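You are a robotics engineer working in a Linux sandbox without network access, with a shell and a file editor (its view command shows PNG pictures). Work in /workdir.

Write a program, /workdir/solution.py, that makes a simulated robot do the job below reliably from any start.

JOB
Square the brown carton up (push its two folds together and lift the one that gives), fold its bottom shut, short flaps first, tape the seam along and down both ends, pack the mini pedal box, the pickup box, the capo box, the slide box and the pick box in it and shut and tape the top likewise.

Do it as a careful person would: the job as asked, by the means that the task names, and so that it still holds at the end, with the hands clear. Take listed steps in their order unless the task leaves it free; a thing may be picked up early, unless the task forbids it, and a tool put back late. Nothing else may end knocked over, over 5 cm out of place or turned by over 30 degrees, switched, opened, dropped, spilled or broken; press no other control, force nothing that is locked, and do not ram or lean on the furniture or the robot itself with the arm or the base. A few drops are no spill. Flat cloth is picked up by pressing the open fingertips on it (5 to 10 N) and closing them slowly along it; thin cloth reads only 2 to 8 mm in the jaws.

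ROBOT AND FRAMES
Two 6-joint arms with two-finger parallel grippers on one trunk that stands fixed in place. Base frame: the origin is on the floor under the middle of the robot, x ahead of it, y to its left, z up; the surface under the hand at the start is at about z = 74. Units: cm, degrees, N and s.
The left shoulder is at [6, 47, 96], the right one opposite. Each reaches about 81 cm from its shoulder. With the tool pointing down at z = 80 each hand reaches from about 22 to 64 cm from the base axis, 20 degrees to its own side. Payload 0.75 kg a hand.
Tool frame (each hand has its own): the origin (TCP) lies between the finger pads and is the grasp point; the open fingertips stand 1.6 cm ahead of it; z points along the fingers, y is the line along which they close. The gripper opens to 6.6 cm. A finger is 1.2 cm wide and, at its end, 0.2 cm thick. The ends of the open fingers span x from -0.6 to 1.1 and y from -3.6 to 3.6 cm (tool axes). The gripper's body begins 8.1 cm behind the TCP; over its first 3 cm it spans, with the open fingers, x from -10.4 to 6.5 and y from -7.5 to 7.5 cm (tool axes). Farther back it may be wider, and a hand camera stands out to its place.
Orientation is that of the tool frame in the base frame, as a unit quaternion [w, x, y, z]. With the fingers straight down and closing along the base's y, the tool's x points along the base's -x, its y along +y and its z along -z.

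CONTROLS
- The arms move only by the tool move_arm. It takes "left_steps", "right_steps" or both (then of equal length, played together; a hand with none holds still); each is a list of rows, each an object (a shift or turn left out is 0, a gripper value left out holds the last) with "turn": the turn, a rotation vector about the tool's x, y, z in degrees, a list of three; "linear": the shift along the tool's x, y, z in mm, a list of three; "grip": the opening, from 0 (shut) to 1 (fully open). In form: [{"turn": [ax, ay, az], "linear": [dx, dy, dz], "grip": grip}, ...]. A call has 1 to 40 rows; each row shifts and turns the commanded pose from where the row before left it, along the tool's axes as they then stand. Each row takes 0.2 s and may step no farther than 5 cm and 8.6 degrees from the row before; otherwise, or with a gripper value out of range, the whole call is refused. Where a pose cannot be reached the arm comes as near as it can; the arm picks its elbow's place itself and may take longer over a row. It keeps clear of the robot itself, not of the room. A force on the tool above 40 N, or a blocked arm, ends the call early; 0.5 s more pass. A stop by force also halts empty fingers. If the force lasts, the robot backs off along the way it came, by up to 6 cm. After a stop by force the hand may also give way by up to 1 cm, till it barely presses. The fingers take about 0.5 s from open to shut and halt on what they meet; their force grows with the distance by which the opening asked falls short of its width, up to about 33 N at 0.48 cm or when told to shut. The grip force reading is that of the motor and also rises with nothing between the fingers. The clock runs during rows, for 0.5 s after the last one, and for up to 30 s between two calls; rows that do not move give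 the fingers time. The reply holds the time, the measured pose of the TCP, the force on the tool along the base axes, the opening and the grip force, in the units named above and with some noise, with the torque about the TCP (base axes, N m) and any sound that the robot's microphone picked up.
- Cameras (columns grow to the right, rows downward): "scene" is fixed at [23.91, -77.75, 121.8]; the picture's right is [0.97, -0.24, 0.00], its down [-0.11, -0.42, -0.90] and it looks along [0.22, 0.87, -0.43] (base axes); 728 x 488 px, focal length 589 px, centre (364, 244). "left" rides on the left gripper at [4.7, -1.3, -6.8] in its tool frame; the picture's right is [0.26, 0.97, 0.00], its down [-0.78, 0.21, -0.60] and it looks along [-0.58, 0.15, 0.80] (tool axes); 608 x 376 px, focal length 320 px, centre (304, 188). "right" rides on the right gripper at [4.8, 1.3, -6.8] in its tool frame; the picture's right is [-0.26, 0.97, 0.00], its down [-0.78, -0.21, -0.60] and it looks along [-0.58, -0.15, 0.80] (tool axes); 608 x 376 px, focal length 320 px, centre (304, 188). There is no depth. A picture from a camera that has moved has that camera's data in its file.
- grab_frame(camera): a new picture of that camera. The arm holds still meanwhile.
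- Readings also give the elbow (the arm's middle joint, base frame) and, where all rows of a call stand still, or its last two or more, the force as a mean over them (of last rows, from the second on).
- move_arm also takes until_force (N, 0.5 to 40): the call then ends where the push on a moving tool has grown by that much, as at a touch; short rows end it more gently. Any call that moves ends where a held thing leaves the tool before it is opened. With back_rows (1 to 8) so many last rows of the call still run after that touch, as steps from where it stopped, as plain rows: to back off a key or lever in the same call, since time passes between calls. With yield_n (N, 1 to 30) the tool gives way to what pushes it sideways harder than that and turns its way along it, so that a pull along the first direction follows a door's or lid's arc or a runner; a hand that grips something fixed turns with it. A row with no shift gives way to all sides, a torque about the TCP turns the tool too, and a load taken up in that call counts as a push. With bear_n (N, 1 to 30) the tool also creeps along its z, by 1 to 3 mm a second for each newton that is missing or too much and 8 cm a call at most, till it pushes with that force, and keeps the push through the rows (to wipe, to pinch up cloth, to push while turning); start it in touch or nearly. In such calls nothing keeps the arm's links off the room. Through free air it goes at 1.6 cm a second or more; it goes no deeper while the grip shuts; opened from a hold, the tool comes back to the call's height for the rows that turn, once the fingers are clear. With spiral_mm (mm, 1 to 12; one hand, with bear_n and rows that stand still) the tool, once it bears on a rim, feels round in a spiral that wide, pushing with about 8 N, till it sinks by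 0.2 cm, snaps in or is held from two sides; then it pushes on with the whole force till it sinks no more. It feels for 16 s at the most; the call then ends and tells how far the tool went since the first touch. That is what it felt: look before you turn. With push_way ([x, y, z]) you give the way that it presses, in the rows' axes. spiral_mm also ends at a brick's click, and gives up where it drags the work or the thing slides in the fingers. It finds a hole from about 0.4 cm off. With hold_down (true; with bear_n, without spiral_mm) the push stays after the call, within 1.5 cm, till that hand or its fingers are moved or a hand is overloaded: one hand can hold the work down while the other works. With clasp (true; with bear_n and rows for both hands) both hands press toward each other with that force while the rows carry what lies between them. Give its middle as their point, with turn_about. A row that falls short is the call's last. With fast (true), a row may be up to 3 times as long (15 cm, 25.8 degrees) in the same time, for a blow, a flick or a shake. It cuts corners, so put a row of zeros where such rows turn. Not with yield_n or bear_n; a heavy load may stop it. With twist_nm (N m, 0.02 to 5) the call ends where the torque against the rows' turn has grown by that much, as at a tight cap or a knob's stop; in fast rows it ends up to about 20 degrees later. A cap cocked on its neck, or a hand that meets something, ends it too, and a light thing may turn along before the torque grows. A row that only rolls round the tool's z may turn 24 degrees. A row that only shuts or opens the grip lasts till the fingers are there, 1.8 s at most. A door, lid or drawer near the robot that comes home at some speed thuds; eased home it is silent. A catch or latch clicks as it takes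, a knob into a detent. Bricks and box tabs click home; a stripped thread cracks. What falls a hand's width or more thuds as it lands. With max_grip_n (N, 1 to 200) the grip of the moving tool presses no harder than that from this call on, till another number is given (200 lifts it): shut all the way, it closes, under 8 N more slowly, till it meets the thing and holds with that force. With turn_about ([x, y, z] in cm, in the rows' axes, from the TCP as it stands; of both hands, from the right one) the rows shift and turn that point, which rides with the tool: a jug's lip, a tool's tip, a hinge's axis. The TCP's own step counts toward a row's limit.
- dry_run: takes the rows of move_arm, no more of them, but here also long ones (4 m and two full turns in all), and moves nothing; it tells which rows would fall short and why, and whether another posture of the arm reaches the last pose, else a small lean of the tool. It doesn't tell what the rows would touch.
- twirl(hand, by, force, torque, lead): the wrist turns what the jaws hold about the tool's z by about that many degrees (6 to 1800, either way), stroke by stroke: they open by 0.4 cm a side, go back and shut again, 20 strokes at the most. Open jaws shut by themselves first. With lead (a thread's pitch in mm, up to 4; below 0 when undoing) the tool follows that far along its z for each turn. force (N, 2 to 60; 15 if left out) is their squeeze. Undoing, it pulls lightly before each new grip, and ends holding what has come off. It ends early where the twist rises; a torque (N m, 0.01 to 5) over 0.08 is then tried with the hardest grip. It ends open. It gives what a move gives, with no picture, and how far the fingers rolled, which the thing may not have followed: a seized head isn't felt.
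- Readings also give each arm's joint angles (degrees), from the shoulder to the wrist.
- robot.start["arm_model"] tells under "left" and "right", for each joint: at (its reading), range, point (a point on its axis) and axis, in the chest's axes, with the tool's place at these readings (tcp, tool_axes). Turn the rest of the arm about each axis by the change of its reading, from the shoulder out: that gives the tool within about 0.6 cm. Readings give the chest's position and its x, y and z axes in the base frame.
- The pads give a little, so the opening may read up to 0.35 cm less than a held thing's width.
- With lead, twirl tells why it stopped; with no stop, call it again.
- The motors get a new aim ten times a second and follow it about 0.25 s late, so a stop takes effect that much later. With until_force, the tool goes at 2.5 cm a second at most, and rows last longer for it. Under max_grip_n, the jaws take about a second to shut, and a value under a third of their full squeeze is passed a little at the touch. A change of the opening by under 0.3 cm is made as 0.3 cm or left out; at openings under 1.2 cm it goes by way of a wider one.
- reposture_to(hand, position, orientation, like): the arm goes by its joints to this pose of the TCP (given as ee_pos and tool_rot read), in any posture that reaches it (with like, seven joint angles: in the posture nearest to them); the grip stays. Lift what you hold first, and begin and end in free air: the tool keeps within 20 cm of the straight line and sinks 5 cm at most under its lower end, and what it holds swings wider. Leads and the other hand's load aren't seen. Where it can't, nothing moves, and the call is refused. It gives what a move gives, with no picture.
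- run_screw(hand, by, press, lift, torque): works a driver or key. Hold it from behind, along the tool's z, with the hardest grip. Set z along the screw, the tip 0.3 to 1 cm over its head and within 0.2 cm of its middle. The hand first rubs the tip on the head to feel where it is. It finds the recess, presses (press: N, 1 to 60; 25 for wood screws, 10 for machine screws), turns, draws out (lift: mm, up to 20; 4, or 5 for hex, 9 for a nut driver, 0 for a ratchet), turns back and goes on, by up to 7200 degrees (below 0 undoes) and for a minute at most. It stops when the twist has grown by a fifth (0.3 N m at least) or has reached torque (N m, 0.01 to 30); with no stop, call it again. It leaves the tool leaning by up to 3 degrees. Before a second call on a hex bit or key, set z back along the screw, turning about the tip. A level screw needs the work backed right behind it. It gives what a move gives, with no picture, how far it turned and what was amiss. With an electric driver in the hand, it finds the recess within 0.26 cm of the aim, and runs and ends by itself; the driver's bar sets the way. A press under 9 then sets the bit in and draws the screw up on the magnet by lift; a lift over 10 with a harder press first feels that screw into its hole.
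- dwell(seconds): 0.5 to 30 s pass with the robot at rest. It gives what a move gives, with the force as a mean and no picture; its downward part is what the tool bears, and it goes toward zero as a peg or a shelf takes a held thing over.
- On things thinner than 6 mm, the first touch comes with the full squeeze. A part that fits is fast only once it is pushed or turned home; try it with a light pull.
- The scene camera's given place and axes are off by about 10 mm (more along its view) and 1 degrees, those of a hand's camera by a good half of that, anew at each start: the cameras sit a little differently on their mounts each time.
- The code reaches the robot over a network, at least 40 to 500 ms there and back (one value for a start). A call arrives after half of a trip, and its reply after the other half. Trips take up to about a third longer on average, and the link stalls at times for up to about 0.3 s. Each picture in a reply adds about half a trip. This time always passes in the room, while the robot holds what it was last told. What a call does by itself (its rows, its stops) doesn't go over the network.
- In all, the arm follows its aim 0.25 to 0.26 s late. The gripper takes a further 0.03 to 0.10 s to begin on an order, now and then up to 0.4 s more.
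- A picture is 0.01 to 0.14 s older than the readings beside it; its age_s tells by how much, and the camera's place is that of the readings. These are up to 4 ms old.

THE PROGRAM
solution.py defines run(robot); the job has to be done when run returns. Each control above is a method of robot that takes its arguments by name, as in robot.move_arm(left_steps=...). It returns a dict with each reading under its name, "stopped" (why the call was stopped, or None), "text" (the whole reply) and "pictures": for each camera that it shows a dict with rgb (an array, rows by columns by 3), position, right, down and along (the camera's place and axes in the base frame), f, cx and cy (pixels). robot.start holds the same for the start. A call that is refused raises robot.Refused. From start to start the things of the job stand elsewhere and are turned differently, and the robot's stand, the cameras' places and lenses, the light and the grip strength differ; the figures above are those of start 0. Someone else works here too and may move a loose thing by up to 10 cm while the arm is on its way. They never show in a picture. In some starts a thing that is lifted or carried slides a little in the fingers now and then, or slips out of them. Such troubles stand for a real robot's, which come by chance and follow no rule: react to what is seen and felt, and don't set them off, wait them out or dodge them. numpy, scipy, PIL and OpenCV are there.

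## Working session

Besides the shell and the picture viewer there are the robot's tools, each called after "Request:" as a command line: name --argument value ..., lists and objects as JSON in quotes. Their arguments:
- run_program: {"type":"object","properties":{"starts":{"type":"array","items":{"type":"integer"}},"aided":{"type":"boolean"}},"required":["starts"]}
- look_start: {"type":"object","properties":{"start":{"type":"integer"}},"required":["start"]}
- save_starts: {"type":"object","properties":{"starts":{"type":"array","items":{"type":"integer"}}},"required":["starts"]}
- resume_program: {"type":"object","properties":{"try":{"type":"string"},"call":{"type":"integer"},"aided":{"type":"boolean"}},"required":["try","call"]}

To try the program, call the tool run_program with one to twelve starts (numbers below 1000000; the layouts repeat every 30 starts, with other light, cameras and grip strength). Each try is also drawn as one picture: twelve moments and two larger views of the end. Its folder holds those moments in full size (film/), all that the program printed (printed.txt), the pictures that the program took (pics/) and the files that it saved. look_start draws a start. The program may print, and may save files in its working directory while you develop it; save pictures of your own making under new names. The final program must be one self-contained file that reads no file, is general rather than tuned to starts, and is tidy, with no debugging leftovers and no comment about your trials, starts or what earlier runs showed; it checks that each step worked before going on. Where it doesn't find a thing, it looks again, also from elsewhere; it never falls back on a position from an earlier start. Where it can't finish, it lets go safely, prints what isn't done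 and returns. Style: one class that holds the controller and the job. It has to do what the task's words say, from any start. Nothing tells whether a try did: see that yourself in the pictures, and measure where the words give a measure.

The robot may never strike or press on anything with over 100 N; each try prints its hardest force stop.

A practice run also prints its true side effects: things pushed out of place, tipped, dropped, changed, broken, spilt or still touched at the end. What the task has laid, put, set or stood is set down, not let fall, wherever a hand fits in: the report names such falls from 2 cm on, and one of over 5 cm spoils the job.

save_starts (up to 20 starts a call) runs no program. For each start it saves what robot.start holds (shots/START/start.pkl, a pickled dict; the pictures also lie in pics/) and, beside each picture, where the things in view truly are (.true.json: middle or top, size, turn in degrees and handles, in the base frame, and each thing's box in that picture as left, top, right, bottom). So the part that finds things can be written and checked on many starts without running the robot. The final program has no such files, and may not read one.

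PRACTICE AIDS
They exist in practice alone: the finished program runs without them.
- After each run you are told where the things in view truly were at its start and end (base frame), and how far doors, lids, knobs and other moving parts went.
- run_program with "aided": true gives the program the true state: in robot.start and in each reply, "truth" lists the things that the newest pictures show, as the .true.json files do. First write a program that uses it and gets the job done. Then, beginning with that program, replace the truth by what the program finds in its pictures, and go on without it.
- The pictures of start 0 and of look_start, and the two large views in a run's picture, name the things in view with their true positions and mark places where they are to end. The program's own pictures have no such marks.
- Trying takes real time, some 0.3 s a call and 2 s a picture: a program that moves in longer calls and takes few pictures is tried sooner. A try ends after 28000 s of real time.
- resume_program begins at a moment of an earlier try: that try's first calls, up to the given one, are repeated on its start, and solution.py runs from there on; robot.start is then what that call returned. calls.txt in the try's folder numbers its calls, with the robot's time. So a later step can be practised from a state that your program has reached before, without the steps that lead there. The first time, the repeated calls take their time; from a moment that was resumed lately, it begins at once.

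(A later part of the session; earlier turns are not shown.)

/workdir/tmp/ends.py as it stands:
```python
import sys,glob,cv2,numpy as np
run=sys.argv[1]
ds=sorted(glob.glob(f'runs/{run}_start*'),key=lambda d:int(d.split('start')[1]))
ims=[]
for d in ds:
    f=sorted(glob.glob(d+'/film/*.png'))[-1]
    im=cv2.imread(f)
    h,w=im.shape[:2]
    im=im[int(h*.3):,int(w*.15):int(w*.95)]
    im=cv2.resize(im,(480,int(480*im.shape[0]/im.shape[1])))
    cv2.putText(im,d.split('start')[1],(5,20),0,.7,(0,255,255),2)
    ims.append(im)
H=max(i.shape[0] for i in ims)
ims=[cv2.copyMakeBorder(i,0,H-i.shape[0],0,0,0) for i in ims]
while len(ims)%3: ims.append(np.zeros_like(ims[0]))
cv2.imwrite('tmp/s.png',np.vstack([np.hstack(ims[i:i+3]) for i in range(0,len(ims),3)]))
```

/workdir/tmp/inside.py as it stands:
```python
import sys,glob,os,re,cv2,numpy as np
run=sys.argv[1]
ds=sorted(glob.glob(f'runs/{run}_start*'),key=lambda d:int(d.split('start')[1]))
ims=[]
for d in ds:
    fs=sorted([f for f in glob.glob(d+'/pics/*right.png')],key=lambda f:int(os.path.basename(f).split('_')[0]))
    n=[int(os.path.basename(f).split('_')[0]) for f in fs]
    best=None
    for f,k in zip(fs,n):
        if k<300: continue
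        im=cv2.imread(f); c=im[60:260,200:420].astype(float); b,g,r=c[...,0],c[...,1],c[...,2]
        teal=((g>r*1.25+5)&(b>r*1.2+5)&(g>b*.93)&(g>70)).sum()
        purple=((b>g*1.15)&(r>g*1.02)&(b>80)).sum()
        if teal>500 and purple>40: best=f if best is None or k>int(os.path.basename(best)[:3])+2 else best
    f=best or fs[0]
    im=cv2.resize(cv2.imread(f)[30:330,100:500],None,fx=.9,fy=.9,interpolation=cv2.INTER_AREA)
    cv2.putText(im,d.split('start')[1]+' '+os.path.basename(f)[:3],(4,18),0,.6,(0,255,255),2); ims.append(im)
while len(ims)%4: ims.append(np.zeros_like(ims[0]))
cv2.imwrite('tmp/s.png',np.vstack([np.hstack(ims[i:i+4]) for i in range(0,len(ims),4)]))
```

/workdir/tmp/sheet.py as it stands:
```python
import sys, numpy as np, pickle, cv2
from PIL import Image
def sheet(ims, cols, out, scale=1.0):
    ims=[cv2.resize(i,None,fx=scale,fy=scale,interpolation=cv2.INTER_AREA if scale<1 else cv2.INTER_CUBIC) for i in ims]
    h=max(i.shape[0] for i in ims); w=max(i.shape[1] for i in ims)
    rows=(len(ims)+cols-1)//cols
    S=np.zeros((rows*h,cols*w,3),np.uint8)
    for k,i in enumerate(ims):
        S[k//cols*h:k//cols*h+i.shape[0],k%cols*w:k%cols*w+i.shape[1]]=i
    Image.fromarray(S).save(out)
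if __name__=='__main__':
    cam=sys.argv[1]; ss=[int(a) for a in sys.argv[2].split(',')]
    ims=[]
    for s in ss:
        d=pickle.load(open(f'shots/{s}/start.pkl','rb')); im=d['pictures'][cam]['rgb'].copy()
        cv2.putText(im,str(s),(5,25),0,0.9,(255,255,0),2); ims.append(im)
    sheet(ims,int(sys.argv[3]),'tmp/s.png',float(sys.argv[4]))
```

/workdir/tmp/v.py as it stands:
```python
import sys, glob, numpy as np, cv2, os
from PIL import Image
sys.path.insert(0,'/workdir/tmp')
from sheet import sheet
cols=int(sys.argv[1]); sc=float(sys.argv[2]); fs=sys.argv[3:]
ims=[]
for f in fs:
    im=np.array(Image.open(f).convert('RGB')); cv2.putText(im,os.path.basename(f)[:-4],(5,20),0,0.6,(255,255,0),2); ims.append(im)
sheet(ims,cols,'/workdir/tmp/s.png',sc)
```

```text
truly, at the start (base frame, cm): brown carton middle [40.0, -14.0, 74.2], turned -90.0 degrees; mini pedal box middle [31.3, 21.1, 76.6], turned 61.0 degrees; brown carton inside top [35.5, -14.0, 82.3], turned -90.0 degrees; pickup box middle [38.0, 33.4, 76.0], turned 61.0 degrees; capo box middle [37.9, 14.0, 75.6], turned 59.0 degrees; slide box middle [43.1, 23.5, 76.0], turned 59.0 degrees; pick box middle [47.8, 32.1, 75.4], turned 62.0 degrees; brown carton left bottom flap middle [31.3, -11.0, 74.8], turned to 0.0 degrees (shut 90.0, open 0.0); brown carton left wall middle [40.0, -11.0, 74.8], turned to 2.0 degrees (shut 90.0, open 0.0); brown carton front bottom flap middle [30.9, -14.0, 74.2], turned to 0.0 degrees (shut 90.0, open 0.0); blue order tray middle [38.8, 25.2, 74.6], turned -29.0 degrees; brown carton left top flap middle [48.7, -11.0, 74.8], turned to 0.0 degrees (shut 90.0, open 0.0); brown carton front top flap middle [49.1, -14.0, 74.2], turned to 0.0 degrees (shut 90.0,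 open 0.0); brown carton back bottom flap middle [30.9, -30.0, 75.1], turned to 0.0 degrees (shut 90.0, open 0.0); brown carton back wall middle [40.0, -30.0, 75.1], turned to 178.0 degrees (shut 90.0, open 0.0); brown carton back top flap middle [49.1, -30.0, 75.1], turned to 0.0 degrees (shut 90.0, open 0.0)
truly, at the end (base frame, cm): brown carton middle [32.3, -16.6, 79.2], turned 134.0 degrees; brown carton left top flap middle [43.1, -16.0, 83.9], turned to 90.0 degrees (shut 90.0, open 0.0); brown carton front top flap middle [35.2, -13.8, 84.3], turned to 90.2 degrees (shut 90.0, open 0.0); red tape gun middle [43.1, -47.0, 76.9], turned 9.0 degrees; brown carton left wall middle [46.0, -18.9, 79.2], turned to 89.8 degrees (shut 90.0, open 0.0); blue order tray middle [38.8, 25.2, 74.6], turned -29.0 degrees; brown carton back top flap middle [41.1, -8.0, 84.3], turned to 90.3 degrees (shut 90.0, open 0.0); brown carton right top flap middle [33.2, -5.8, 83.9], turned to 90.0 degrees (shut 90.0, open 0.0); brown carton back wall middle [44.0, -5.2, 79.2], turned to 90.2 degrees (shut 90.0, open 0.0)
truly, parts that move: brown carton left bottom flap turns from 90 (shut) to 0 (open) degrees: 0 at the start, 0 to 152.4 on the way, 89.7 at the end; brown carton left wall turns from 90 (shut) to 0 (open) degrees: 2 at the start, 2 to 135 on the way, 89.8 at the end; brown carton front bottom flap turns from 90 (shut) to 0 (open) degrees: 0 at the start, 0 to 91.2 on the way, 90 at the end; brown carton left top flap turns from 90 (shut) to 0 (open) degrees: 0 at the start, 0 to 136.9 on the way, 90 at the end; brown carton front top flap turns from 90 (shut) to 0 (open) degrees: 0 at the start, -82.5 to 90.9 on the way, 90.2 at the end; brown carton back bottom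 flap turns from 90 (shut) to 0 (open) degrees: 0 at the start, -7 to 91.2 on the way, 90 at the end; brown carton back wall turns from 90 (shut) to 0 (open) degrees: 178 at the start, 45 to 178 on the way, 90.2 at the end; brown carton back top flap turns from 90 (shut) to 0 (open) degrees: 0 at the start, -8.4 to 90.9 on the way, 90.3 at the end
While trying to tape the top: what the right hand held has slipped out.
While trying to tape the top: the roller does not meet the carton where it should.
While trying to tape the top: the carton seems to have moved.
The carton is packed and taped shut.

start 206: the program ran to its end; ended at 1308 s after 486 calls; force stops 0; side effects: none; picture: runs/078_start206/film.png
truly, at the start (base frame, cm): brown carton middle [36.0, -10.3, 74.2], turned -71.0 degrees; mini pedal box middle [48.7, 33.0, 76.6], turned -19.0 degrees; brown carton inside top [31.8, -11.7, 82.3], turned -71.0 degrees; pickup box middle [62.0, 28.4, 76.0], turned -19.0 degrees; capo box middle [42.9, 25.2, 75.6], turned -21.0 degrees; slide box middle [53.1, 21.7, 76.0], turned -21.0 degrees; pick box middle [62.3, 18.5, 75.4], turned -18.0 degrees; brown carton left wall middle [35.0, -7.4, 74.8], turned to 2.0 degrees (shut 90.0, open 0.0); brown carton left bottom flap middle [26.7, -10.2, 74.8], turned to 0.0 degrees (shut 90.0, open 0.0); brown carton front bottom flap middle [27.3, -13.2, 74.2], turned to 0.0 degrees (shut 90.0, open 0.0); brown carton left top flap middle [43.3, -4.6, 74.8], turned to 0.0 degrees (shut 90.0, open 0.0); brown carton front top flap middle [44.7, -7.4, 74.2], turned to 0.0 degrees (shut 90.0, open 0.0); brown carton back wall middle [41.1, -25.4, 75.1], turned to 178.0 degrees (shut 90.0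, open 0.0); brown carton back bottom flap middle [32.4, -28.3, 75.1], turned to 0.0 degrees (shut 90.0, open 0.0); brown carton right wall middle [42.1, -28.3, 74.5], turned to 2.0 degrees (shut 90.0, open 0.0); brown carton back top flap middle [49.7, -22.5, 75.1], turned to 0.0 degrees (shut 90.0, open 0.0)
truly, at the end (base frame, cm): brown carton middle [33.6, -19.5, 79.2], turned 134.0 degrees; brown carton front top flap middle [36.5, -16.7, 84.3], turned to 90.2 degrees (shut 90.0, open 0.0); brown carton left top flap middle [44.4, -18.9, 83.9], turned to 90.0 degrees (shut 90.0, open 0.0); red tape gun middle [43.1, -43.6, 76.9], turned 15.0 degrees; brown carton left wall middle [47.2, -21.8, 79.2], turned to 89.8 degrees (shut 90.0, open 0.0); brown carton back top flap middle [42.4, -10.9, 84.3], turned to 90.3 degrees (shut 90.0, open 0.0); brown carton right top flap middle [34.5, -8.7, 83.9], turned to 90.0 degrees (shut 90.0, open 0.0); brown carton front bottom flap middle [36.5, -16.7, 74.2], turned to 90.0 degrees (shut 90.0, open 0.0); blue order tray middle [54.0, 26.2, 74.6], turned -109.0 degrees; brown carton back wall middle [45.3, -8.1, 79.2], turned to 90.2 degrees (shut 90.0, open 0.0); brown carton right wall middle [31.7, -5.8, 79.2], turned to 89.8 degrees (shut 90.0, open 0.0)
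truly, parts that move: brown carton left wall turns from 90 (shut) to 0 (open) degrees: 2 at the start, 2 to 135 on the way, 89.8 at the end; brown carton left bottom flap turns from 90 (shut) to 0 (open) degrees: 0 at the start, 0 to 149.2 on the way, 89.7 at the end; brown carton front bottom flap turns from 90 (shut) to 0 (open) degrees: 0 at the start, 0 to 91 on the way, 90 at the end; brown carton left top flap turns from 90 (shut) to 0 (open) degrees: 0 at the start, 0 to 136.9 on the way, 90 at the end; brown carton front top flap turns from 90 (shut) to 0 (open) degrees: 0 at the start, -84 to 91.2 on the way, 90.2 at the end; brown carton back wall turns from 90 (shut) to 0 (open) degrees: 178 at the start, 45 to 178 on the way, 90.2 at the end; brown carton back bottom flap turns from 90 (shut) to 0 (open) degrees: 0 at the start, -6.9 to 91 on the way, 90 at the end; brown carton right wall turns from 90 (shut) to 0 (open) degrees: 2 at the start, 2 to 135 on the way, 89.8 at the end
While trying to pack the pickup box: a finger has run into the pickup box.
The carton is packed and taped shut.

start 208: the program ran to its end; ended at 1073 s after 436 calls; force stops 0; side effects: none; picture: runs/078_start208/film.png
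truly, at the start (base frame, cm): brown carton middle [40.0, -19.0, 74.2], turned -90.0 degrees; mini pedal box middle [49.9, 19.6, 76.6], turned -144.0 degrees; brown carton inside top [35.5, -19.0, 82.3], turned -90.0 degrees; pickup box middle [38.5, 11.4, 76.0], turned -144.0 degrees; capo box middle [47.0, 28.8, 75.6], turned -146.0 degrees; slide box middle [38.2, 22.5, 76.0], turned -146.0 degrees; pick box middle [30.3, 16.8, 75.4], turned -143.0 degrees; brown carton left wall middle [40.0, -16.0, 74.8], turned to 2.0 degrees (shut 90.0, open 0.0); brown carton left bottom flap middle [31.3, -16.0, 74.8], turned to 0.0 degrees (shut 90.0, open 0.0); brown carton left top flap middle [48.7, -16.0, 74.8], turned to 0.0 degrees (shut 90.0, open 0.0); brown carton front bottom flap middle [30.9, -19.0, 74.2], turned to 0.0 degrees (shut 90.0, open 0.0); brown carton front top flap middle [49.1, -19.0, 74.2], turned to 0.0 degrees (shut 90.0, open 0.0); brown carton back wall middle [40.0, -35.0, 75.1], turned to 178.0 degrees (shut 90.0, open 0.0); brown carton back bottom flap middle [30.9, -35.0, 75.1], turned to 0.0 degrees (shut 90.0, open 0.0); brown carton back top flap middle [49.1, -35.0, 75.1], turned to 0.0 degrees (shut 90.0, open 0.0); brown carton right wall middle [40.0, -38.0, 74.5], turned to 2.0 degrees (shut 90.0, open 0.0)
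truly, at the end (base frame, cm): brown carton middle [33.7, -19.1, 79.2], turned 134.0 degrees; brown carton front top flap middle [36.7, -16.3, 84.3], turned to 90.2 degrees (shut 90.0, open 0.0); brown carton left top flap middle [44.6, -18.6, 83.9], turned to 90.0 degrees (shut 90.0, open 0.0); brown carton left wall middle [47.4, -21.6, 79.2], turned to 89.8 degrees (shut 90.0, open 0.0); red tape gun middle [43.3, -53.4, 76.9], turned -1.0 degrees; brown carton back top flap middle [42.6, -10.6, 84.3], turned to 90.3 degrees (shut 90.0, open 0.0); brown carton right top flap middle [34.8, -8.3, 83.9], turned to 90.0 degrees (shut 90.0, open 0.0); blue order tray middle [41.4, 19.1, 74.6], turned 126.0 degrees; brown carton front bottom flap middle [36.7, -16.3, 74.2], turned to 90.0 degrees (shut 90.0, open 0.0); brown carton back wall middle [45.6, -7.8, 79.2], turned to 90.2 degrees (shut 90.0, open 0.0); brown carton right wall middle [32.0, -5.4, 79.2], turned to 89.8 degrees (shut 90.0, open 0.0); carton leaflet middle [68.0, -21.0, 87.3], turned -90.0 degrees
truly, parts that move: brown carton left wall turns from 90 (shut) to 0 (open) degrees: 2 at the start, 2 to 135 on the way, 89.8 at the end; brown carton left bottom flap turns from 90 (shut) to 0 (open) degrees: 0 at the start, 0 to 153.3 on the way, 89.7 at the end; brown carton left top flap turns from 90 (shut) to 0 (open) degrees: 0 at the start, 0 to 136.8 on the way, 90 at the end; brown carton front bottom flap turns from 90 (shut) to 0 (open) degrees: 0 at the start, 0 to 91.4 on the way, 90 at the end; brown carton front top flap turns from 90 (shut) to 0 (open) degrees: 0 at the start, -82.9 to 91 on the way, 90.2 at the end; brown carton back wall turns from 90 (shut) to 0 (open) degrees: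 178 at the start, 45 to 178 on the way, 90.2 at the end; brown carton back bottom flap turns from 90 (shut) to 0 (open) degrees: 0 at the start, -6.4 to 91.3 on the way, 90 at the end; brown carton back top flap turns from 90 (shut) to 0 (open) degrees: 0 at the start, -6.7 to 91 on the way, 90.3 at the end
The carton is packed and taped shut.

start 209: the program ran to its end; ended at 1283 s after 474 calls; force stops 0; side effects: none; picture: runs/078_start209/film.png
truly, at the start (base frame, cm): brown carton middle [40.0, -9.0, 74.2], turned -90.0 degrees; mini pedal box middle [57.8, 31.6, 76.6], turned -146.0 degrees; brown carton inside top [35.5, -9.0, 82.3], turned -90.0 degrees; pickup box middle [46.3, 23.8, 76.0], turned -146.0 degrees; capo box middle [55.2, 40.9, 75.6], turned -148.0 degrees; slide box middle [46.2, 34.9, 76.0], turned -148.0 degrees; pick box middle [38.1, 29.4, 75.4], turned -145.0 degrees; blue order tray middle [49.3, 31.4, 74.6], turned 124.0 degrees; brown carton left bottom flap middle [31.3, -6.0, 74.8], turned to 0.0 degrees (shut 90.0, open 0.0); brown carton front bottom flap middle [30.9, -9.0, 74.2], turned to 0.0 degrees (shut 90.0, open 0.0); brown carton left wall middle [40.0, -6.0, 74.8], turned to 2.0 degrees (shut 90.0, open 0.0); brown carton left top flap middle [48.7, -6.0, 74.8], turned to 0.0 degrees (shut 90.0, open 0.0); brown carton back bottom flap middle [30.9, -25.0, 75.1], turned to 0.0 degrees (shut 90.0, open 0.0); brown carton front top flap middle [49.1, -9.0, 74.2], turned to 0.0 degrees (shut 90.0, open 0.0); brown carton back wall middle [40.0, -25.0, 75.1], turned to 178.0 degrees (shut 90.0, open 0.0); brown carton back top flap middle [49.1, -25.0, 75.1], turned to 0.0 degrees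 (shut 90.0, open 0.0)
truly, at the end (base frame, cm): brown carton middle [33.2, -19.6, 79.2], turned 133.0 degrees; brown carton front top flap middle [36.2, -16.9, 84.3], turned to 90.2 degrees (shut 90.0, open 0.0); brown carton left top flap middle [44.1, -19.2, 83.9], turned to 90.0 degrees (shut 90.0, open 0.0); red tape gun middle [43.4, -44.5, 76.9], turned -10.0 degrees; brown carton left wall middle [46.9, -22.2, 79.2], turned to 89.8 degrees (shut 90.0, open 0.0); brown carton back top flap middle [42.2, -11.2, 84.3], turned to 90.3 degrees (shut 90.0, open 0.0); blue order tray middle [49.3, 31.4, 74.6], turned 124.0 degrees; brown carton right top flap middle [34.3, -8.8, 83.9], turned to 90.0 degrees (shut 90.0, open 0.0); brown carton back wall middle [45.2, -8.4, 79.2], turned to 90.2 degrees (shut 90.0, open 0.0); brown carton right wall middle [31.6, -5.9, 79.2], turned to 89.8 degrees (shut 90.0, open 0.0); brown carton back bottom flap middle [42.2, -11.2, 74.2], turned to 90.0 degrees (shut 90.0, open 0.0)
truly, parts that move: brown carton left bottom flap turns from 90 (shut) to 0 (open) degrees: 0 at the start, 0 to 152.8 on the way, 89.7 at the end; brown carton front bottom flap turns from 90 (shut) to 0 (open) degrees: 0 at the start, 0 to 91.1 on the way, 90 at the end; brown carton left wall turns from 90 (shut) to 0 (open) degrees: 2 at the start, 2 to 135.1 on the way, 89.8 at the end; brown carton left top flap turns from 90 (shut) to 0 (open) degrees: 0 at the start, 0 to 136.9 on the way, 90 at the end; brown carton back bottom flap turns from 90 (shut) to 0 (open) degrees: 0 at the start, -5.5 to 91.1 on the way, 90 at the end; brown carton front top flap turns from 90 (shut) to 0 (open) degrees: 0 at the start, -81.3 to 91.1 on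 the way, 90.2 at the end; brown carton back wall turns from 90 (shut) to 0 (open) degrees: 178 at the start, 45 to 178 on the way, 90.2 at the end; brown carton back top flap turns from 90 (shut) to 0 (open) degrees: 0 at the start, -6.2 to 91.1 on the way, 90.3 at the end
The carton is packed and taped shut.

start 212: the program ran to its end; ended at 1218 s after 475 calls; force stops 0; side effects: none; picture: runs/078_start212/film.png
truly, at the start (base frame, cm): brown carton middle [40.0, -14.0, 74.2], turned -90.0 degrees; mini pedal box middle [45.1, 31.9, 76.6], turned -38.0 degrees; brown carton inside top [35.5, -14.0, 82.3], turned -90.0 degrees; pickup box middle [56.1, 23.2, 76.0], turned -38.0 degrees; capo box middle [37.1, 26.5, 75.6], turned -40.0 degrees; slide box middle [45.5, 19.8, 76.0], turned -40.0 degrees; pick box middle [53.2, 13.7, 75.4], turned -37.0 degrees; brown carton left bottom flap middle [31.3, -11.0, 74.8], turned to 0.0 degrees (shut 90.0, open 0.0); brown carton left wall middle [40.0, -11.0, 74.8], turned to 2.0 degrees (shut 90.0, open 0.0); brown carton front bottom flap middle [30.9, -14.0, 74.2], turned to 0.0 degrees (shut 90.0, open 0.0); brown carton left top flap middle [48.7, -11.0, 74.8], turned to 0.0 degrees (shut 90.0, open 0.0); brown carton front top flap middle [49.1, -14.0, 74.2], turned to 0.0 degrees (shut 90.0, open 0.0); blue order tray middle [47.9, 23.8, 74.6], turned -128.0 degrees; brown carton back bottom flap middle [30.9, -30.0, 75.1], turned to 0.0 degrees (shut 90.0, open 0.0); brown carton back wall middle [40.0, -30.0, 75.1], turned to 178.0 degrees (shut 90.0, open 0.0); brown carton right bottom flap middle [31.3, -33.0, 74.5], turned to -0.0 degrees (shut 90.0, open 0.0)
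truly, at the end (base frame, cm): brown carton middle [32.9, -19.9, 79.2], turned 135.0 degrees; brown carton front top flap middle [35.8, -17.0, 84.3], turned to 90.2 degrees (shut 90.0, open 0.0); brown carton left top flap middle [43.7, -19.1, 83.9], turned to 90.0 degrees (shut 90.0, open 0.0); red tape gun middle [42.9, -47.4, 76.9], turned 9.0 degrees; brown carton left wall middle [46.6, -21.9, 79.2], turned to 89.3 degrees (shut 90.0, open 0.0); brown carton back top flap middle [41.5, -11.0, 84.3], turned to 90.3 degrees (shut 90.0, open 0.0); brown carton right top flap middle [33.6, -9.0, 83.9], turned to 90.0 degrees (shut 90.0, open 0.0); blue order tray middle [47.9, 23.8, 74.6], turned -128.0 degrees; brown carton front bottom flap middle [35.8, -17.0, 74.2], turned to 90.0 degrees (shut 90.0, open 0.0); brown carton back wall middle [44.4, -8.2, 79.2], turned to 90.7 degrees (shut 90.0, open 0.0); brown carton right wall middle [30.7, -6.1, 79.2], turned to 89.3 degrees (shut 90.0, open 0.0)
truly, parts that move: brown carton left bottom flap turns from 90 (shut) to 0 (open) degrees: 0 at the start, 0 to 152.9 on the way, 89.7 at the end; brown carton left wall turns from 90 (shut) to 0 (open) degrees: 2 at the start, 2 to 135 on the way, 89.3 at the end; brown carton front bottom flap turns from 90 (shut) to 0 (open) degrees: 0 at the start, 0 to 90.6 on the way, 90 at the end; brown carton left top flap turns from 90 (shut) to 0 (open) degrees: 0 at the start, 0 to 136.9 on the way, 90 at the end; brown carton front top flap turns from 90 (shut) to 0 (open) degrees: 0 at the start, -85.1 to 90.8 on the way, 90.2 at the end; brown carton back bottom flap turns from 90 (shut) to 0 (open) degrees: 0 at the start, -6.8 to 90.6 on the way, 90 at the end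; brown carton back wall turns from 90 (shut) to 0 (open) degrees: 178 at the start, 45 to 178 on the way, 90.7 at the end; brown carton right bottom flap turns from 90 (shut) to 0 (open) degrees: -0 at the start, -0 to 148.5 on the way, 89.7 at the end
The carton is packed and taped shut.

start 215: the program ran to its end; ended at 1306 s after 496 calls; force stops 0; side effects: none; picture: runs/078_start215/film.png
truly, at the start (base frame, cm): mini pedal box middle [35.1, 27.7, 76.6], turned 12.0 degrees; brown carton inside top [37.3, -1.4, 82.3], turned -94.0 degrees; pickup box middle [48.8, 30.5, 76.0], turned 12.0 degrees; capo box middle [34.0, 18.0, 75.6], turned 10.0 degrees; slide box middle [44.6, 20.3, 76.0], turned 10.0 degrees; pick box middle [54.2, 22.3, 75.4], turned 13.0 degrees; blue order tray middle [43.0, 24.6, 74.6], turned -78.0 degrees; brown carton front bottom flap middle [32.7, -1.1, 74.2], turned to 0.0 degrees (shut 90.0, open 0.0); brown carton left bottom flap middle [33.2, 1.9, 74.8], turned to 0.0 degrees (shut 90.0, open 0.0); brown carton back bottom flap middle [31.6, -17.0, 75.1], turned to 0.0 degrees (shut 90.0, open 0.0); brown carton left wall middle [42.0, 1.3, 74.8], turned to 2.0 degrees (shut 90.0, open 0.0); brown carton back wall middle [40.7, -17.6, 75.1], turned to 178.0 degrees (shut 90.0, open 0.0); brown carton right bottom flap middle [31.8, -20.0, 74.5], turned to -0.0 degrees (shut 90.0, open 0.0); brown carton right wall middle [40.5, -20.7, 74.5], turned to 2.0 degrees (shut 90.0, open 0.0); brown carton left top flap middle [50.7, 0.7, 74.8], turned to 0.0 degrees (shut 90.0, open 0.0); brown carton front top flap middle [50.9, -2.3, 74.2], turned to 0.0 degrees (shut 90.0, open 0.0)
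truly, at the end (base frame, cm): brown carton middle [33.2, -19.0, 79.2], turned 135.0 degrees; brown carton front top flap middle [36.1, -16.1, 84.3], turned to 90.2 degrees (shut 90.0, open 0.0); brown carton left top flap middle [44.0, -18.2, 83.9], turned to 90.0 degrees (shut 90.0, open 0.0); red tape gun middle [40.7, -46.4, 76.9], turned 12.0 degrees; brown carton left wall middle [46.9, -21.1, 79.2], turned to 89.6 degrees (shut 90.0, open 0.0); brown carton back top flap middle [41.8, -10.3, 84.3], turned to 90.3 degrees (shut 90.0, open 0.0); blue order tray middle [43.1, 24.6, 74.6], turned -78.0 degrees; brown carton right top flap middle [33.9, -8.2, 83.9], turned to 90.0 degrees (shut 90.0, open 0.0); brown carton front bottom flap middle [36.1, -16.1, 74.2], turned to 90.0 degrees (shut 90.0, open 0.0); brown carton back wall middle [44.7, -7.4, 79.2], turned to 90.4 degrees (shut 90.0, open 0.0); brown carton right wall middle [31.1, -5.3, 79.2], turned to 89.6 degrees (shut 90.0, open 0.0)
truly, parts that move: brown carton front bottom flap turns from 90 (shut) to 0 (open) degrees: 0 at the start, 0 to 90.6 on the way, 90 at the end; brown carton left bottom flap turns from 90 (shut) to 0 (open) degrees: 0 at the start, 0 to 153.1 on the way, 89.7 at the end; brown carton back bottom flap turns from 90 (shut) to 0 (open) degrees: 0 at the start, -5.7 to 90.5 on the way, 90 at the end; brown carton left wall turns from 90 (shut) to 0 (open) degrees: 2 at the start, 2 to 135.1 on the way, 89.6 at the end; brown carton back wall turns from 90 (shut) to 0 (open) degrees: 178 at the start, 45 to 178 on the way, 90.4 at the end; brown carton right bottom flap turns from 90 (shut) to 0 (open) degrees: -0 at the start, -0 to 142.8 on the way, 89.7 at the end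; brown carton right wall turns from 90 (shut) to 0 (open) degrees: 2 at the start, 2 to 135.1 on the way, 89.6 at the end; brown carton left top flap turns from 90 (shut) to 0 (open) degrees: 0 at the start, 0 to 136.8 on the way, 90 at the end
While trying to pack the pickup box: a finger has run into the pickup box.
The carton is packed and taped shut.
```

```bash
cd /workdir
python3 tmp/inside.py 078; cp tmp/s.png tmp/in.png; python3 tmp/ends.py 078; cp tmp/s.png tmp/en.png; python3 tmp/tapes.py 078
```

```text
runs/078_start196 [200, 631]
runs/078_start197 [191, 519]
runs/078_start199 [190, 534]
runs/078_start200 [190, 517]
runs/078_start202 [200, 511]
runs/078_start203 [177, 569]
runs/078_start205 [192, 634]
runs/078_start206 [191, 532]
runs/078_start208 [179, 479]
runs/078_start209 [193, 521]
runs/078_start212 [187, 520]
runs/078_start215 [199, 542]
```

View /workdir/tmp/s.png

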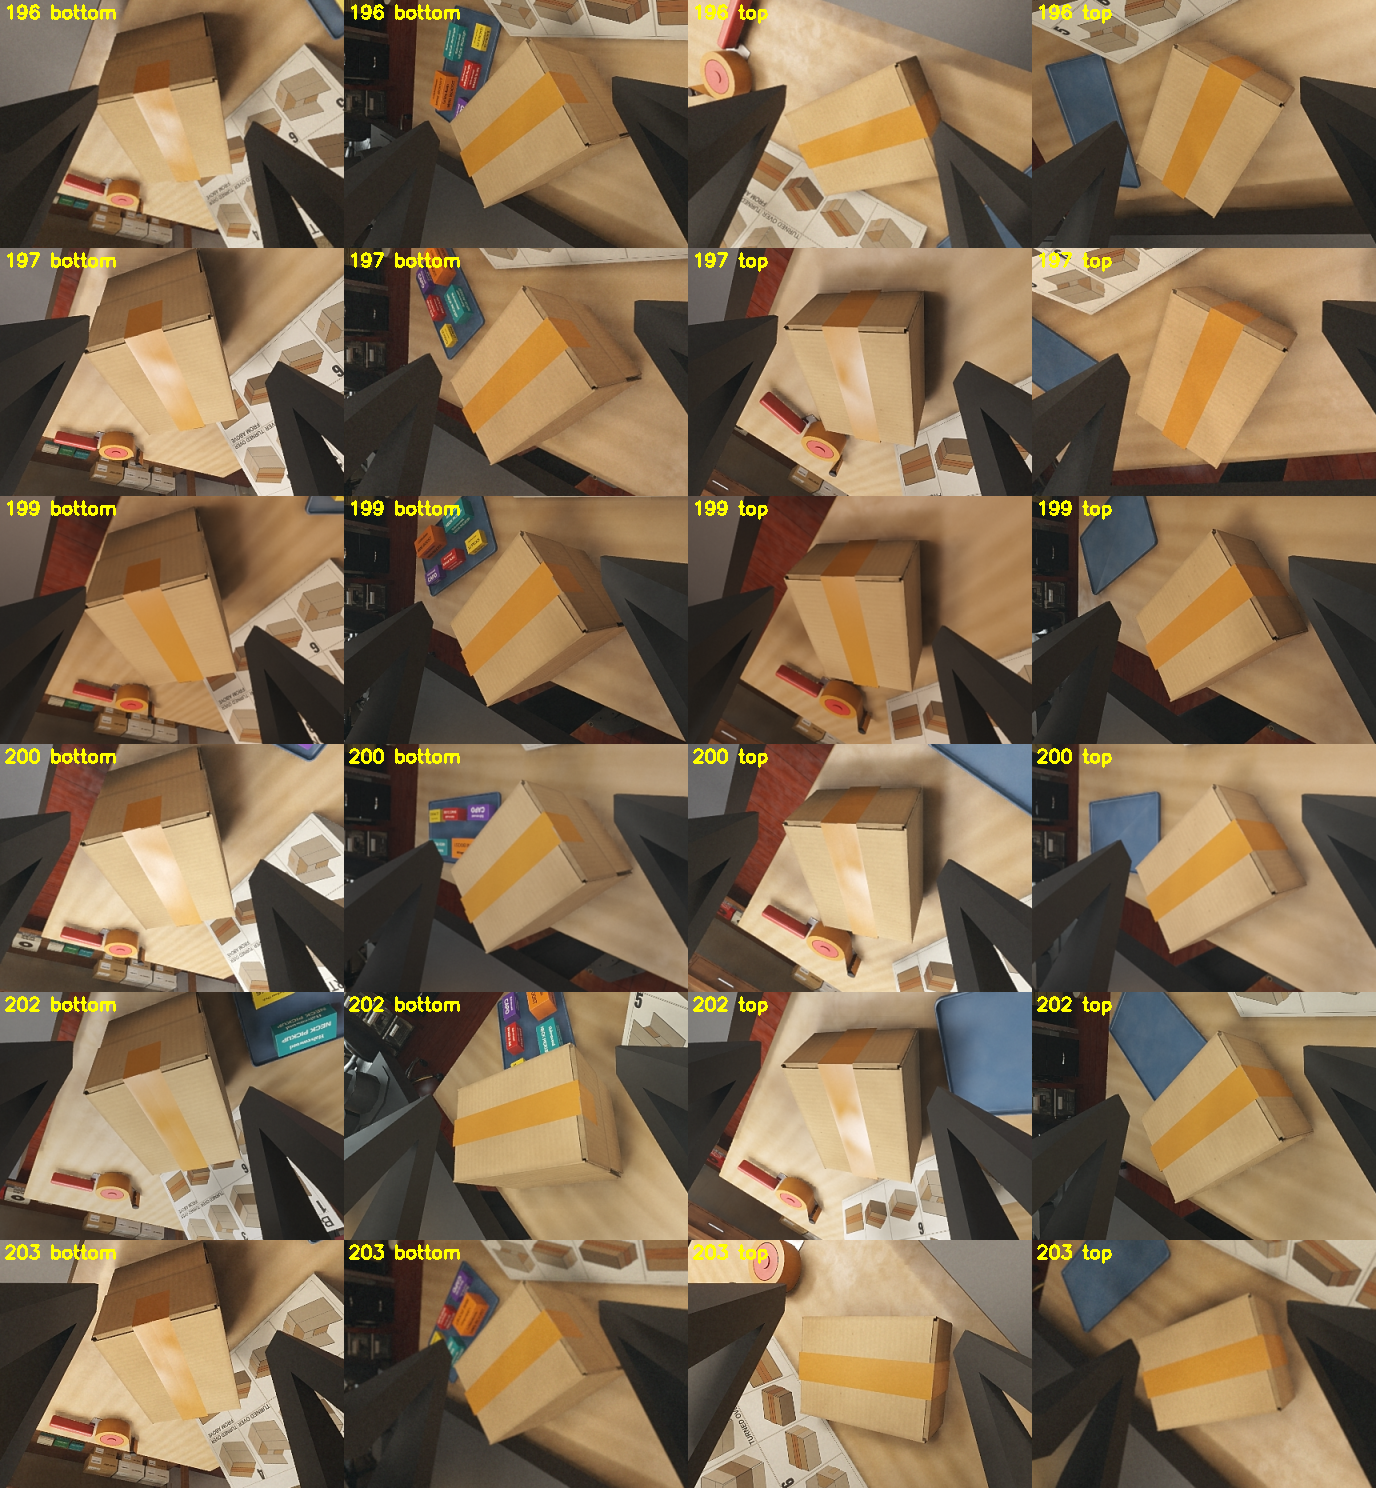

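View /workdir/tmp/s2.png

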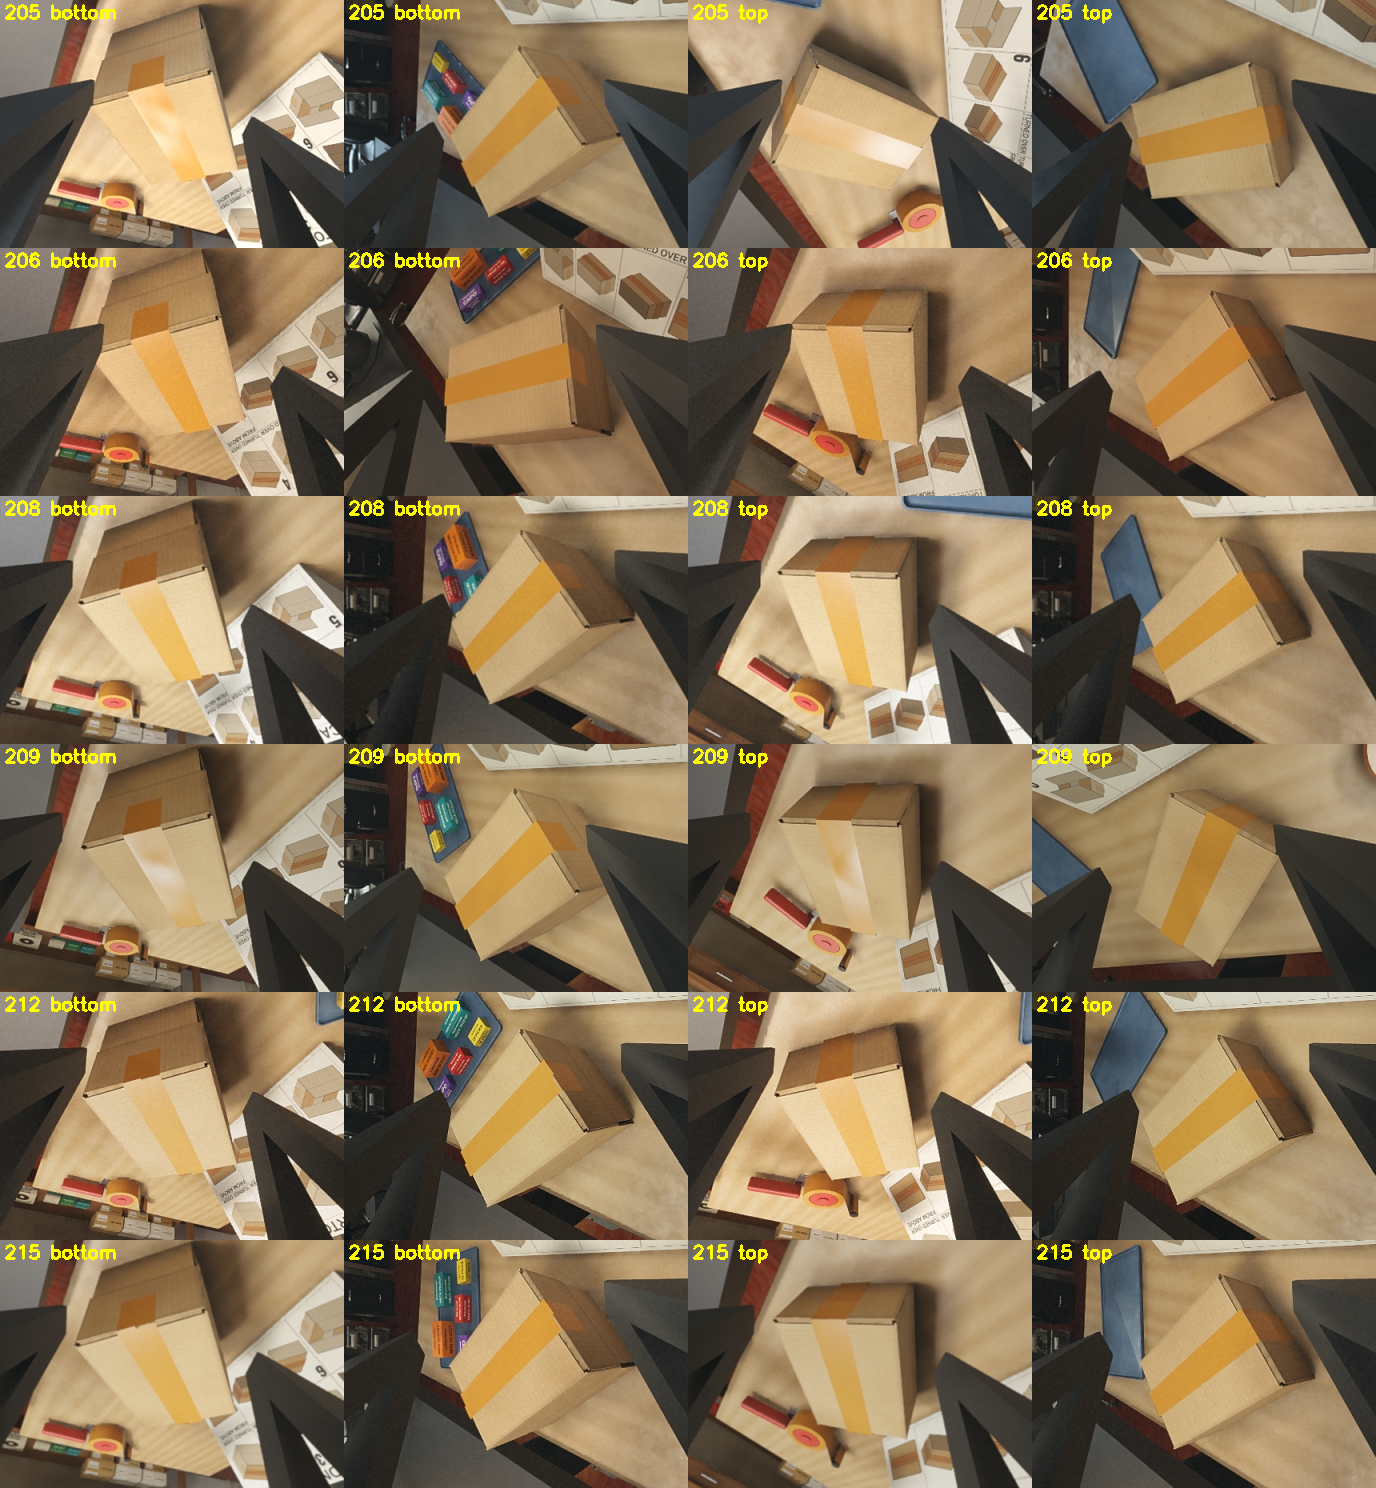

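View /workdir/tmp/in.png

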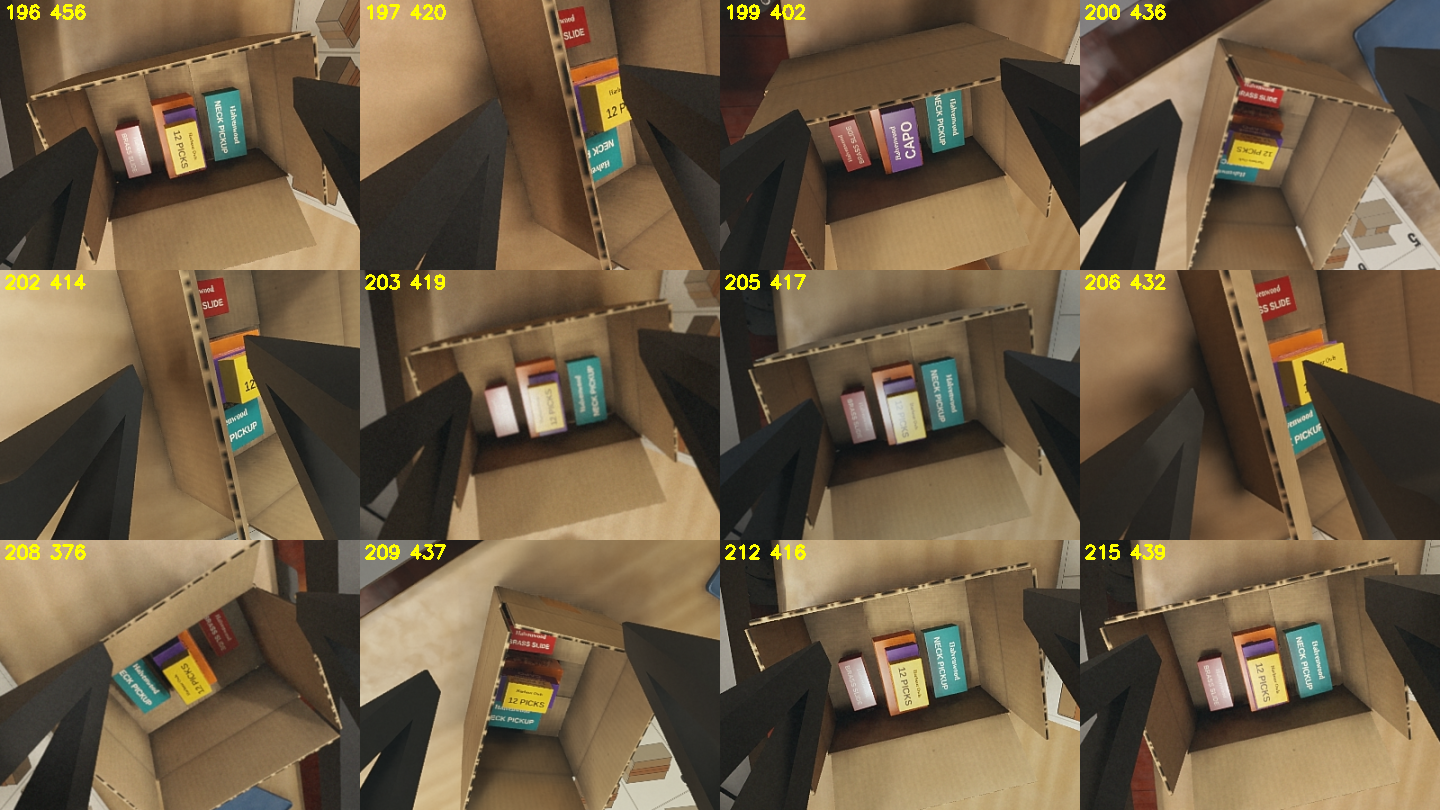

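```bash
cd /workdir && for s in 199 205 196 203; do ls runs/078_start$s/pics | grep png | sed 's/_left.png/l/;s/_right.png/r/' | tr '\n' ' ' | sed 's/.* 39[0-9][lr]/.../'; echo; done; tail -n 150 runs/078_start205/calls.txt | awk '{printf "%s:%s%s ", $1,$2,($4=="grab_frame"?"G":"")}'
```

```text
... 402r 406l 417l 420r 426r 433r 436r 450l 451r 453l 454r 461l 462r 464l 465r 480l 481r 483r 486r 495r 497l 499l 534r 537l 538r 
... 402l 405r 411r 417r 420r 434l 435r 437l 438r 446l 447r 451l 452r 467l 468r 470r 473r 483l 484r 486r 488l 489r 491l 492r 494l 495r 497r 499r 508r 510l 512l 533l 534r 536r 538l 539r 541l 542r 544l 545r 547r 549r 556r 558l 560l 570l 571r 573r 575l 576r 578l 579r 581l 582r 584r 586r 594r 596l 598l 634r 636l 637r 639l 640r 
... 408l 409r 411l 414r 420r 426r 429l 441l 444r 450r 456r 459r 473l 474r 476l 477r 485l 486r 488l 489r 505l 506r 508r 511r 519r 521l 532l 533r 540r 542l 543r 545l 546r 548l 549r 552r 555r 564l 565r 567r 569l 570r 572l 573r 575l 576r 578r 581r 589r 591l 595l 631r 633l 634r 637l 638r 
... 403l 406r 412r 419r 422r 436l 437r 439l 440r 447l 448r 452l 453r 468l 469r 471r 475r 483r 485l 496l 497r 504r 506l 507r 509l 510r 512l 513r 515r 519r 527r 529l 532l 569r 571l 572r 574l 575r 
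441:1070.2G 442:1074.8 443:1074.9G 444:1075.0G 445:1081.7 446:1081.7G 447:1081.9G 448:1089.4 449:1089.5G 450:1092.8 451:1092.9G 452:1094.9 453:1096.3 454:1100.7 455:1102.3 456:1104.3 457:1113.2 458:1115.6 459:1115.7G 460:1117.8 461:1117.9G 462:1124.1 463:1124.2G 464:1127.3 465:1130.1 466:1132.3 467:1134.1 468:1135.5 469:1136.9 470:1138.9 471:1142.1 472:1144.1 473:1145.9 474:1147.5 475:1151.4 476:1155.0 477:1161.7 478:1167.5 479:1169.7 480:1171.1 481:1177.0 482:1180.4 483:1180.5G 484:1180.6G 485:1185.5 486:1185.6G 487:1189.8 488:1189.9G 489:1190.1G 490:1195.8 491:1195.9G 492:1196.0G 493:1201.2 494:1201.3G 495:1201.4G 496:1208.6 497:1208.7G 498:1212.3 499:1212.4G 500:1214.5 501:1215.9 502:1220.3 503:1221.8 504:1223.8 505:1226.8 506:1227.0G 507:1229.7 508:1229.8G 509:1237.5 510:1237.6G 511:1240.1 512:1242.5 513:1249.5 514:1255.3 515:1257.1 516:1258.5 517:1264.0 518:1267.0 519:1267.1G 520:1267.2G 521:1272.3 522:1272.4G 523:1276.4 524:1276.5G 525:1276.6G 526:1282.1 527:1282.1G 528:1282.3G 529:1288.7 530:1288.8G 531:1288.9G 532:1296.0 533:1296.1G 534:1299.3 535:1299.4G 536:1301.4 537:1302.8 538:1307.2 539:1308.8 540:1310.8 541:1313.9 542:1314.0G 543:1319.6 544:1319.7G 545:1327.0 546:1327.1G 547:1330.2 548:1332.8 549:1335.1 550:1336.9 551:1338.3 552:1339.7 553:1341.7 554:1345.0 555:1346.9 556:1348.3 557:1350.9 558:1352.9 559:1356.3 560:1360.7 561:1364.5 562:1366.0 563:1369.2 564:1370.5 565:1373.7 566:1378.2 567:1381.3 568:1383.2 569:1384.8 570:1386.2 571:1388.2 572:1390.2 573:1394.0 574:1397.8 575:1399.8 576:1408.5 577:1414.3 578:1416.5 579:1418.1 580:1420.3 581:1420.4G 582:1423.8 583:1423.9G 584:1424.0G 585:1429.2 586:1429.2G 587:1429.4G 588:1433.5 589:1435.0 590:1440.6 
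```

```bash
cd /workdir/runs && A=078_start205/pics; B=078_start196/pics; python3 ../tmp/v.py 5 0.47 078_start199/pics/433_right.png $A/473_right.png $A/486_right.png $A/508_right.png $A/510_left.png $A/512_left.png $A/533_left.png $A/534_right.png $A/538_left.png $A/556_right.png $A/558_left.png $A/560_left.png $A/570_left.png $A/594_right.png $A/596_left.png $B/521_left.png $B/532_left.png $B/555_right.png $B/567_right.png $B/581_right.png
```

```text
(no output)
```

View /workdir/tmp/s.png

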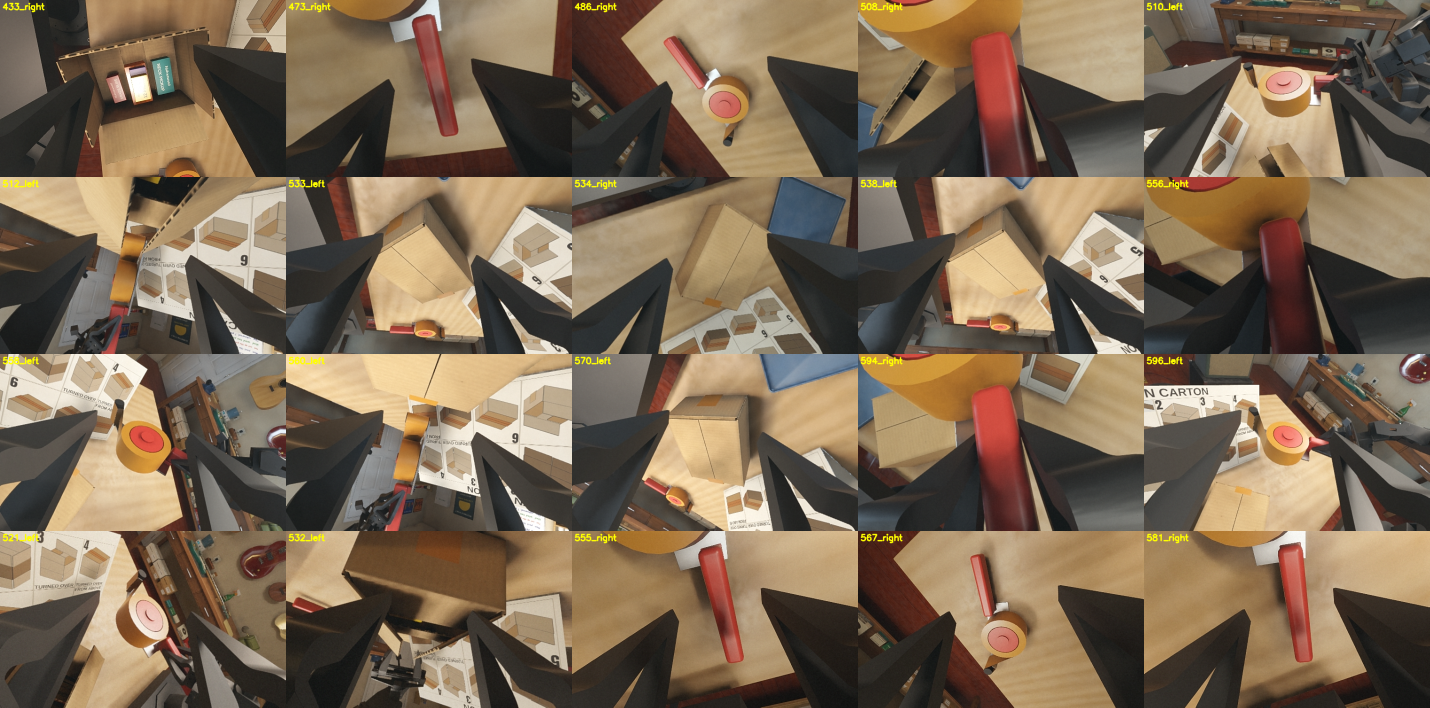

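```bash
cd /workdir && diff tmp/sol_076.py tmp/sol_077.py | grep -n -i -E "gun|grip|holder|slip" | head -30; python3 - <<'E'
import glob,re
# duration of the tilt call in each lift: the call after a grab, an approach (about 2 s) and a grip (1.4 s)
for d in sorted(glob.glob('runs/07[678]_start*')):
    C=[l.split() for l in open(d+'/calls.txt')]; t=[float(c[1]) for c in C]; g=[c[3]=='grab_frame' for c in C]
    out=[]
    for i in range(2,len(C)-8):
        if g[i-2] and not g[i-1] and g[i] and not any(g[i+1:i+6]):
            dt=[round(t[k+1]-t[k],1) for k in range(i,i+6)]
            if 1.7<dt[0]<2.5 and 1.2<dt[1]<1.9 and 1.3<dt[3]<2.1 and dt[2]>2: out.append(dt[2])
    print(d[5:],out,'SLIP' if 'tape the bottom: what' in open(d+'/printed.txt').read() or 'tape the top: what' in open(d+'/printed.txt').read() else '')
E
```

```text
61:>         faces = {'left': gun[:3, :3] @ vec(0, 0.6, 0.8)}
63:<             shots += self.look_at(origin(gun @ shift(4)), ('left',), 32, (25, 40, 55), {'left': gun[:3, :3] @ vec(0, 0.6, 0.8)}, shots)
65:>             shots += self.look_at(origin(gun @ shift(4)), ('left',), 32, (25, 40, 55), faces, shots)
076_start150 [3.0, 4.4] 
076_start153 [4.4] 
076_start156 [3.0, 4.4] 
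076_start159 [] 
076_start162 [4.3, 4.4] 
076_start165 [4.6] 
076_start168 [] 
076_start171 [3.1] 
076_start174 [5.0, 4.4, 4.4] 
076_start177 [] SLIP
077_start181 [2.7, 4.4] SLIP
077_start182 [4.5] 
077_start184 [3.0, 4.5] 
077_start185 [] 
077_start187 [] 
077_start188 [4.1, 4.2, 4.5] SLIP
077_start190 [5.1, 4.5] 
077_start191 [4.5, 4.7] SLIP
077_start193 [3.1, 4.5] 
077_start194 [4.4] 
077_start198 [4.9] 
077_start204 [5.2, 4.6, 4.6] 
078_start196 [3.9, 4.4] SLIP
078_start197 [3.3, 4.6] 
078_start199 [2.1, 4.6] 
078_start200 [4.2, 4.6, 4.6] 
078_start202 [] 
078_start203 [3.1, 4.5] 
078_start205 [4.4, 4.4, 4.4, 4.4] SLIP
078_start206 [3.2, 4.6] 
078_start208 [4.4] 
078_start209 [4.7] 
078_start212 [2.1, 4.6] 
078_start215 [3.2, 4.8] 
```

```bash
cd /workdir
cmp solution.py tmp/sol_078.py && python3 -c "print([s%30 for s in (1017,1038,1074,1118,1156,1193,1229,1242,1275,1299,1341,1351)])"
```

```text
[27, 18, 24, 8, 16, 23, 29, 12, 15, 9, 21, 1]
```

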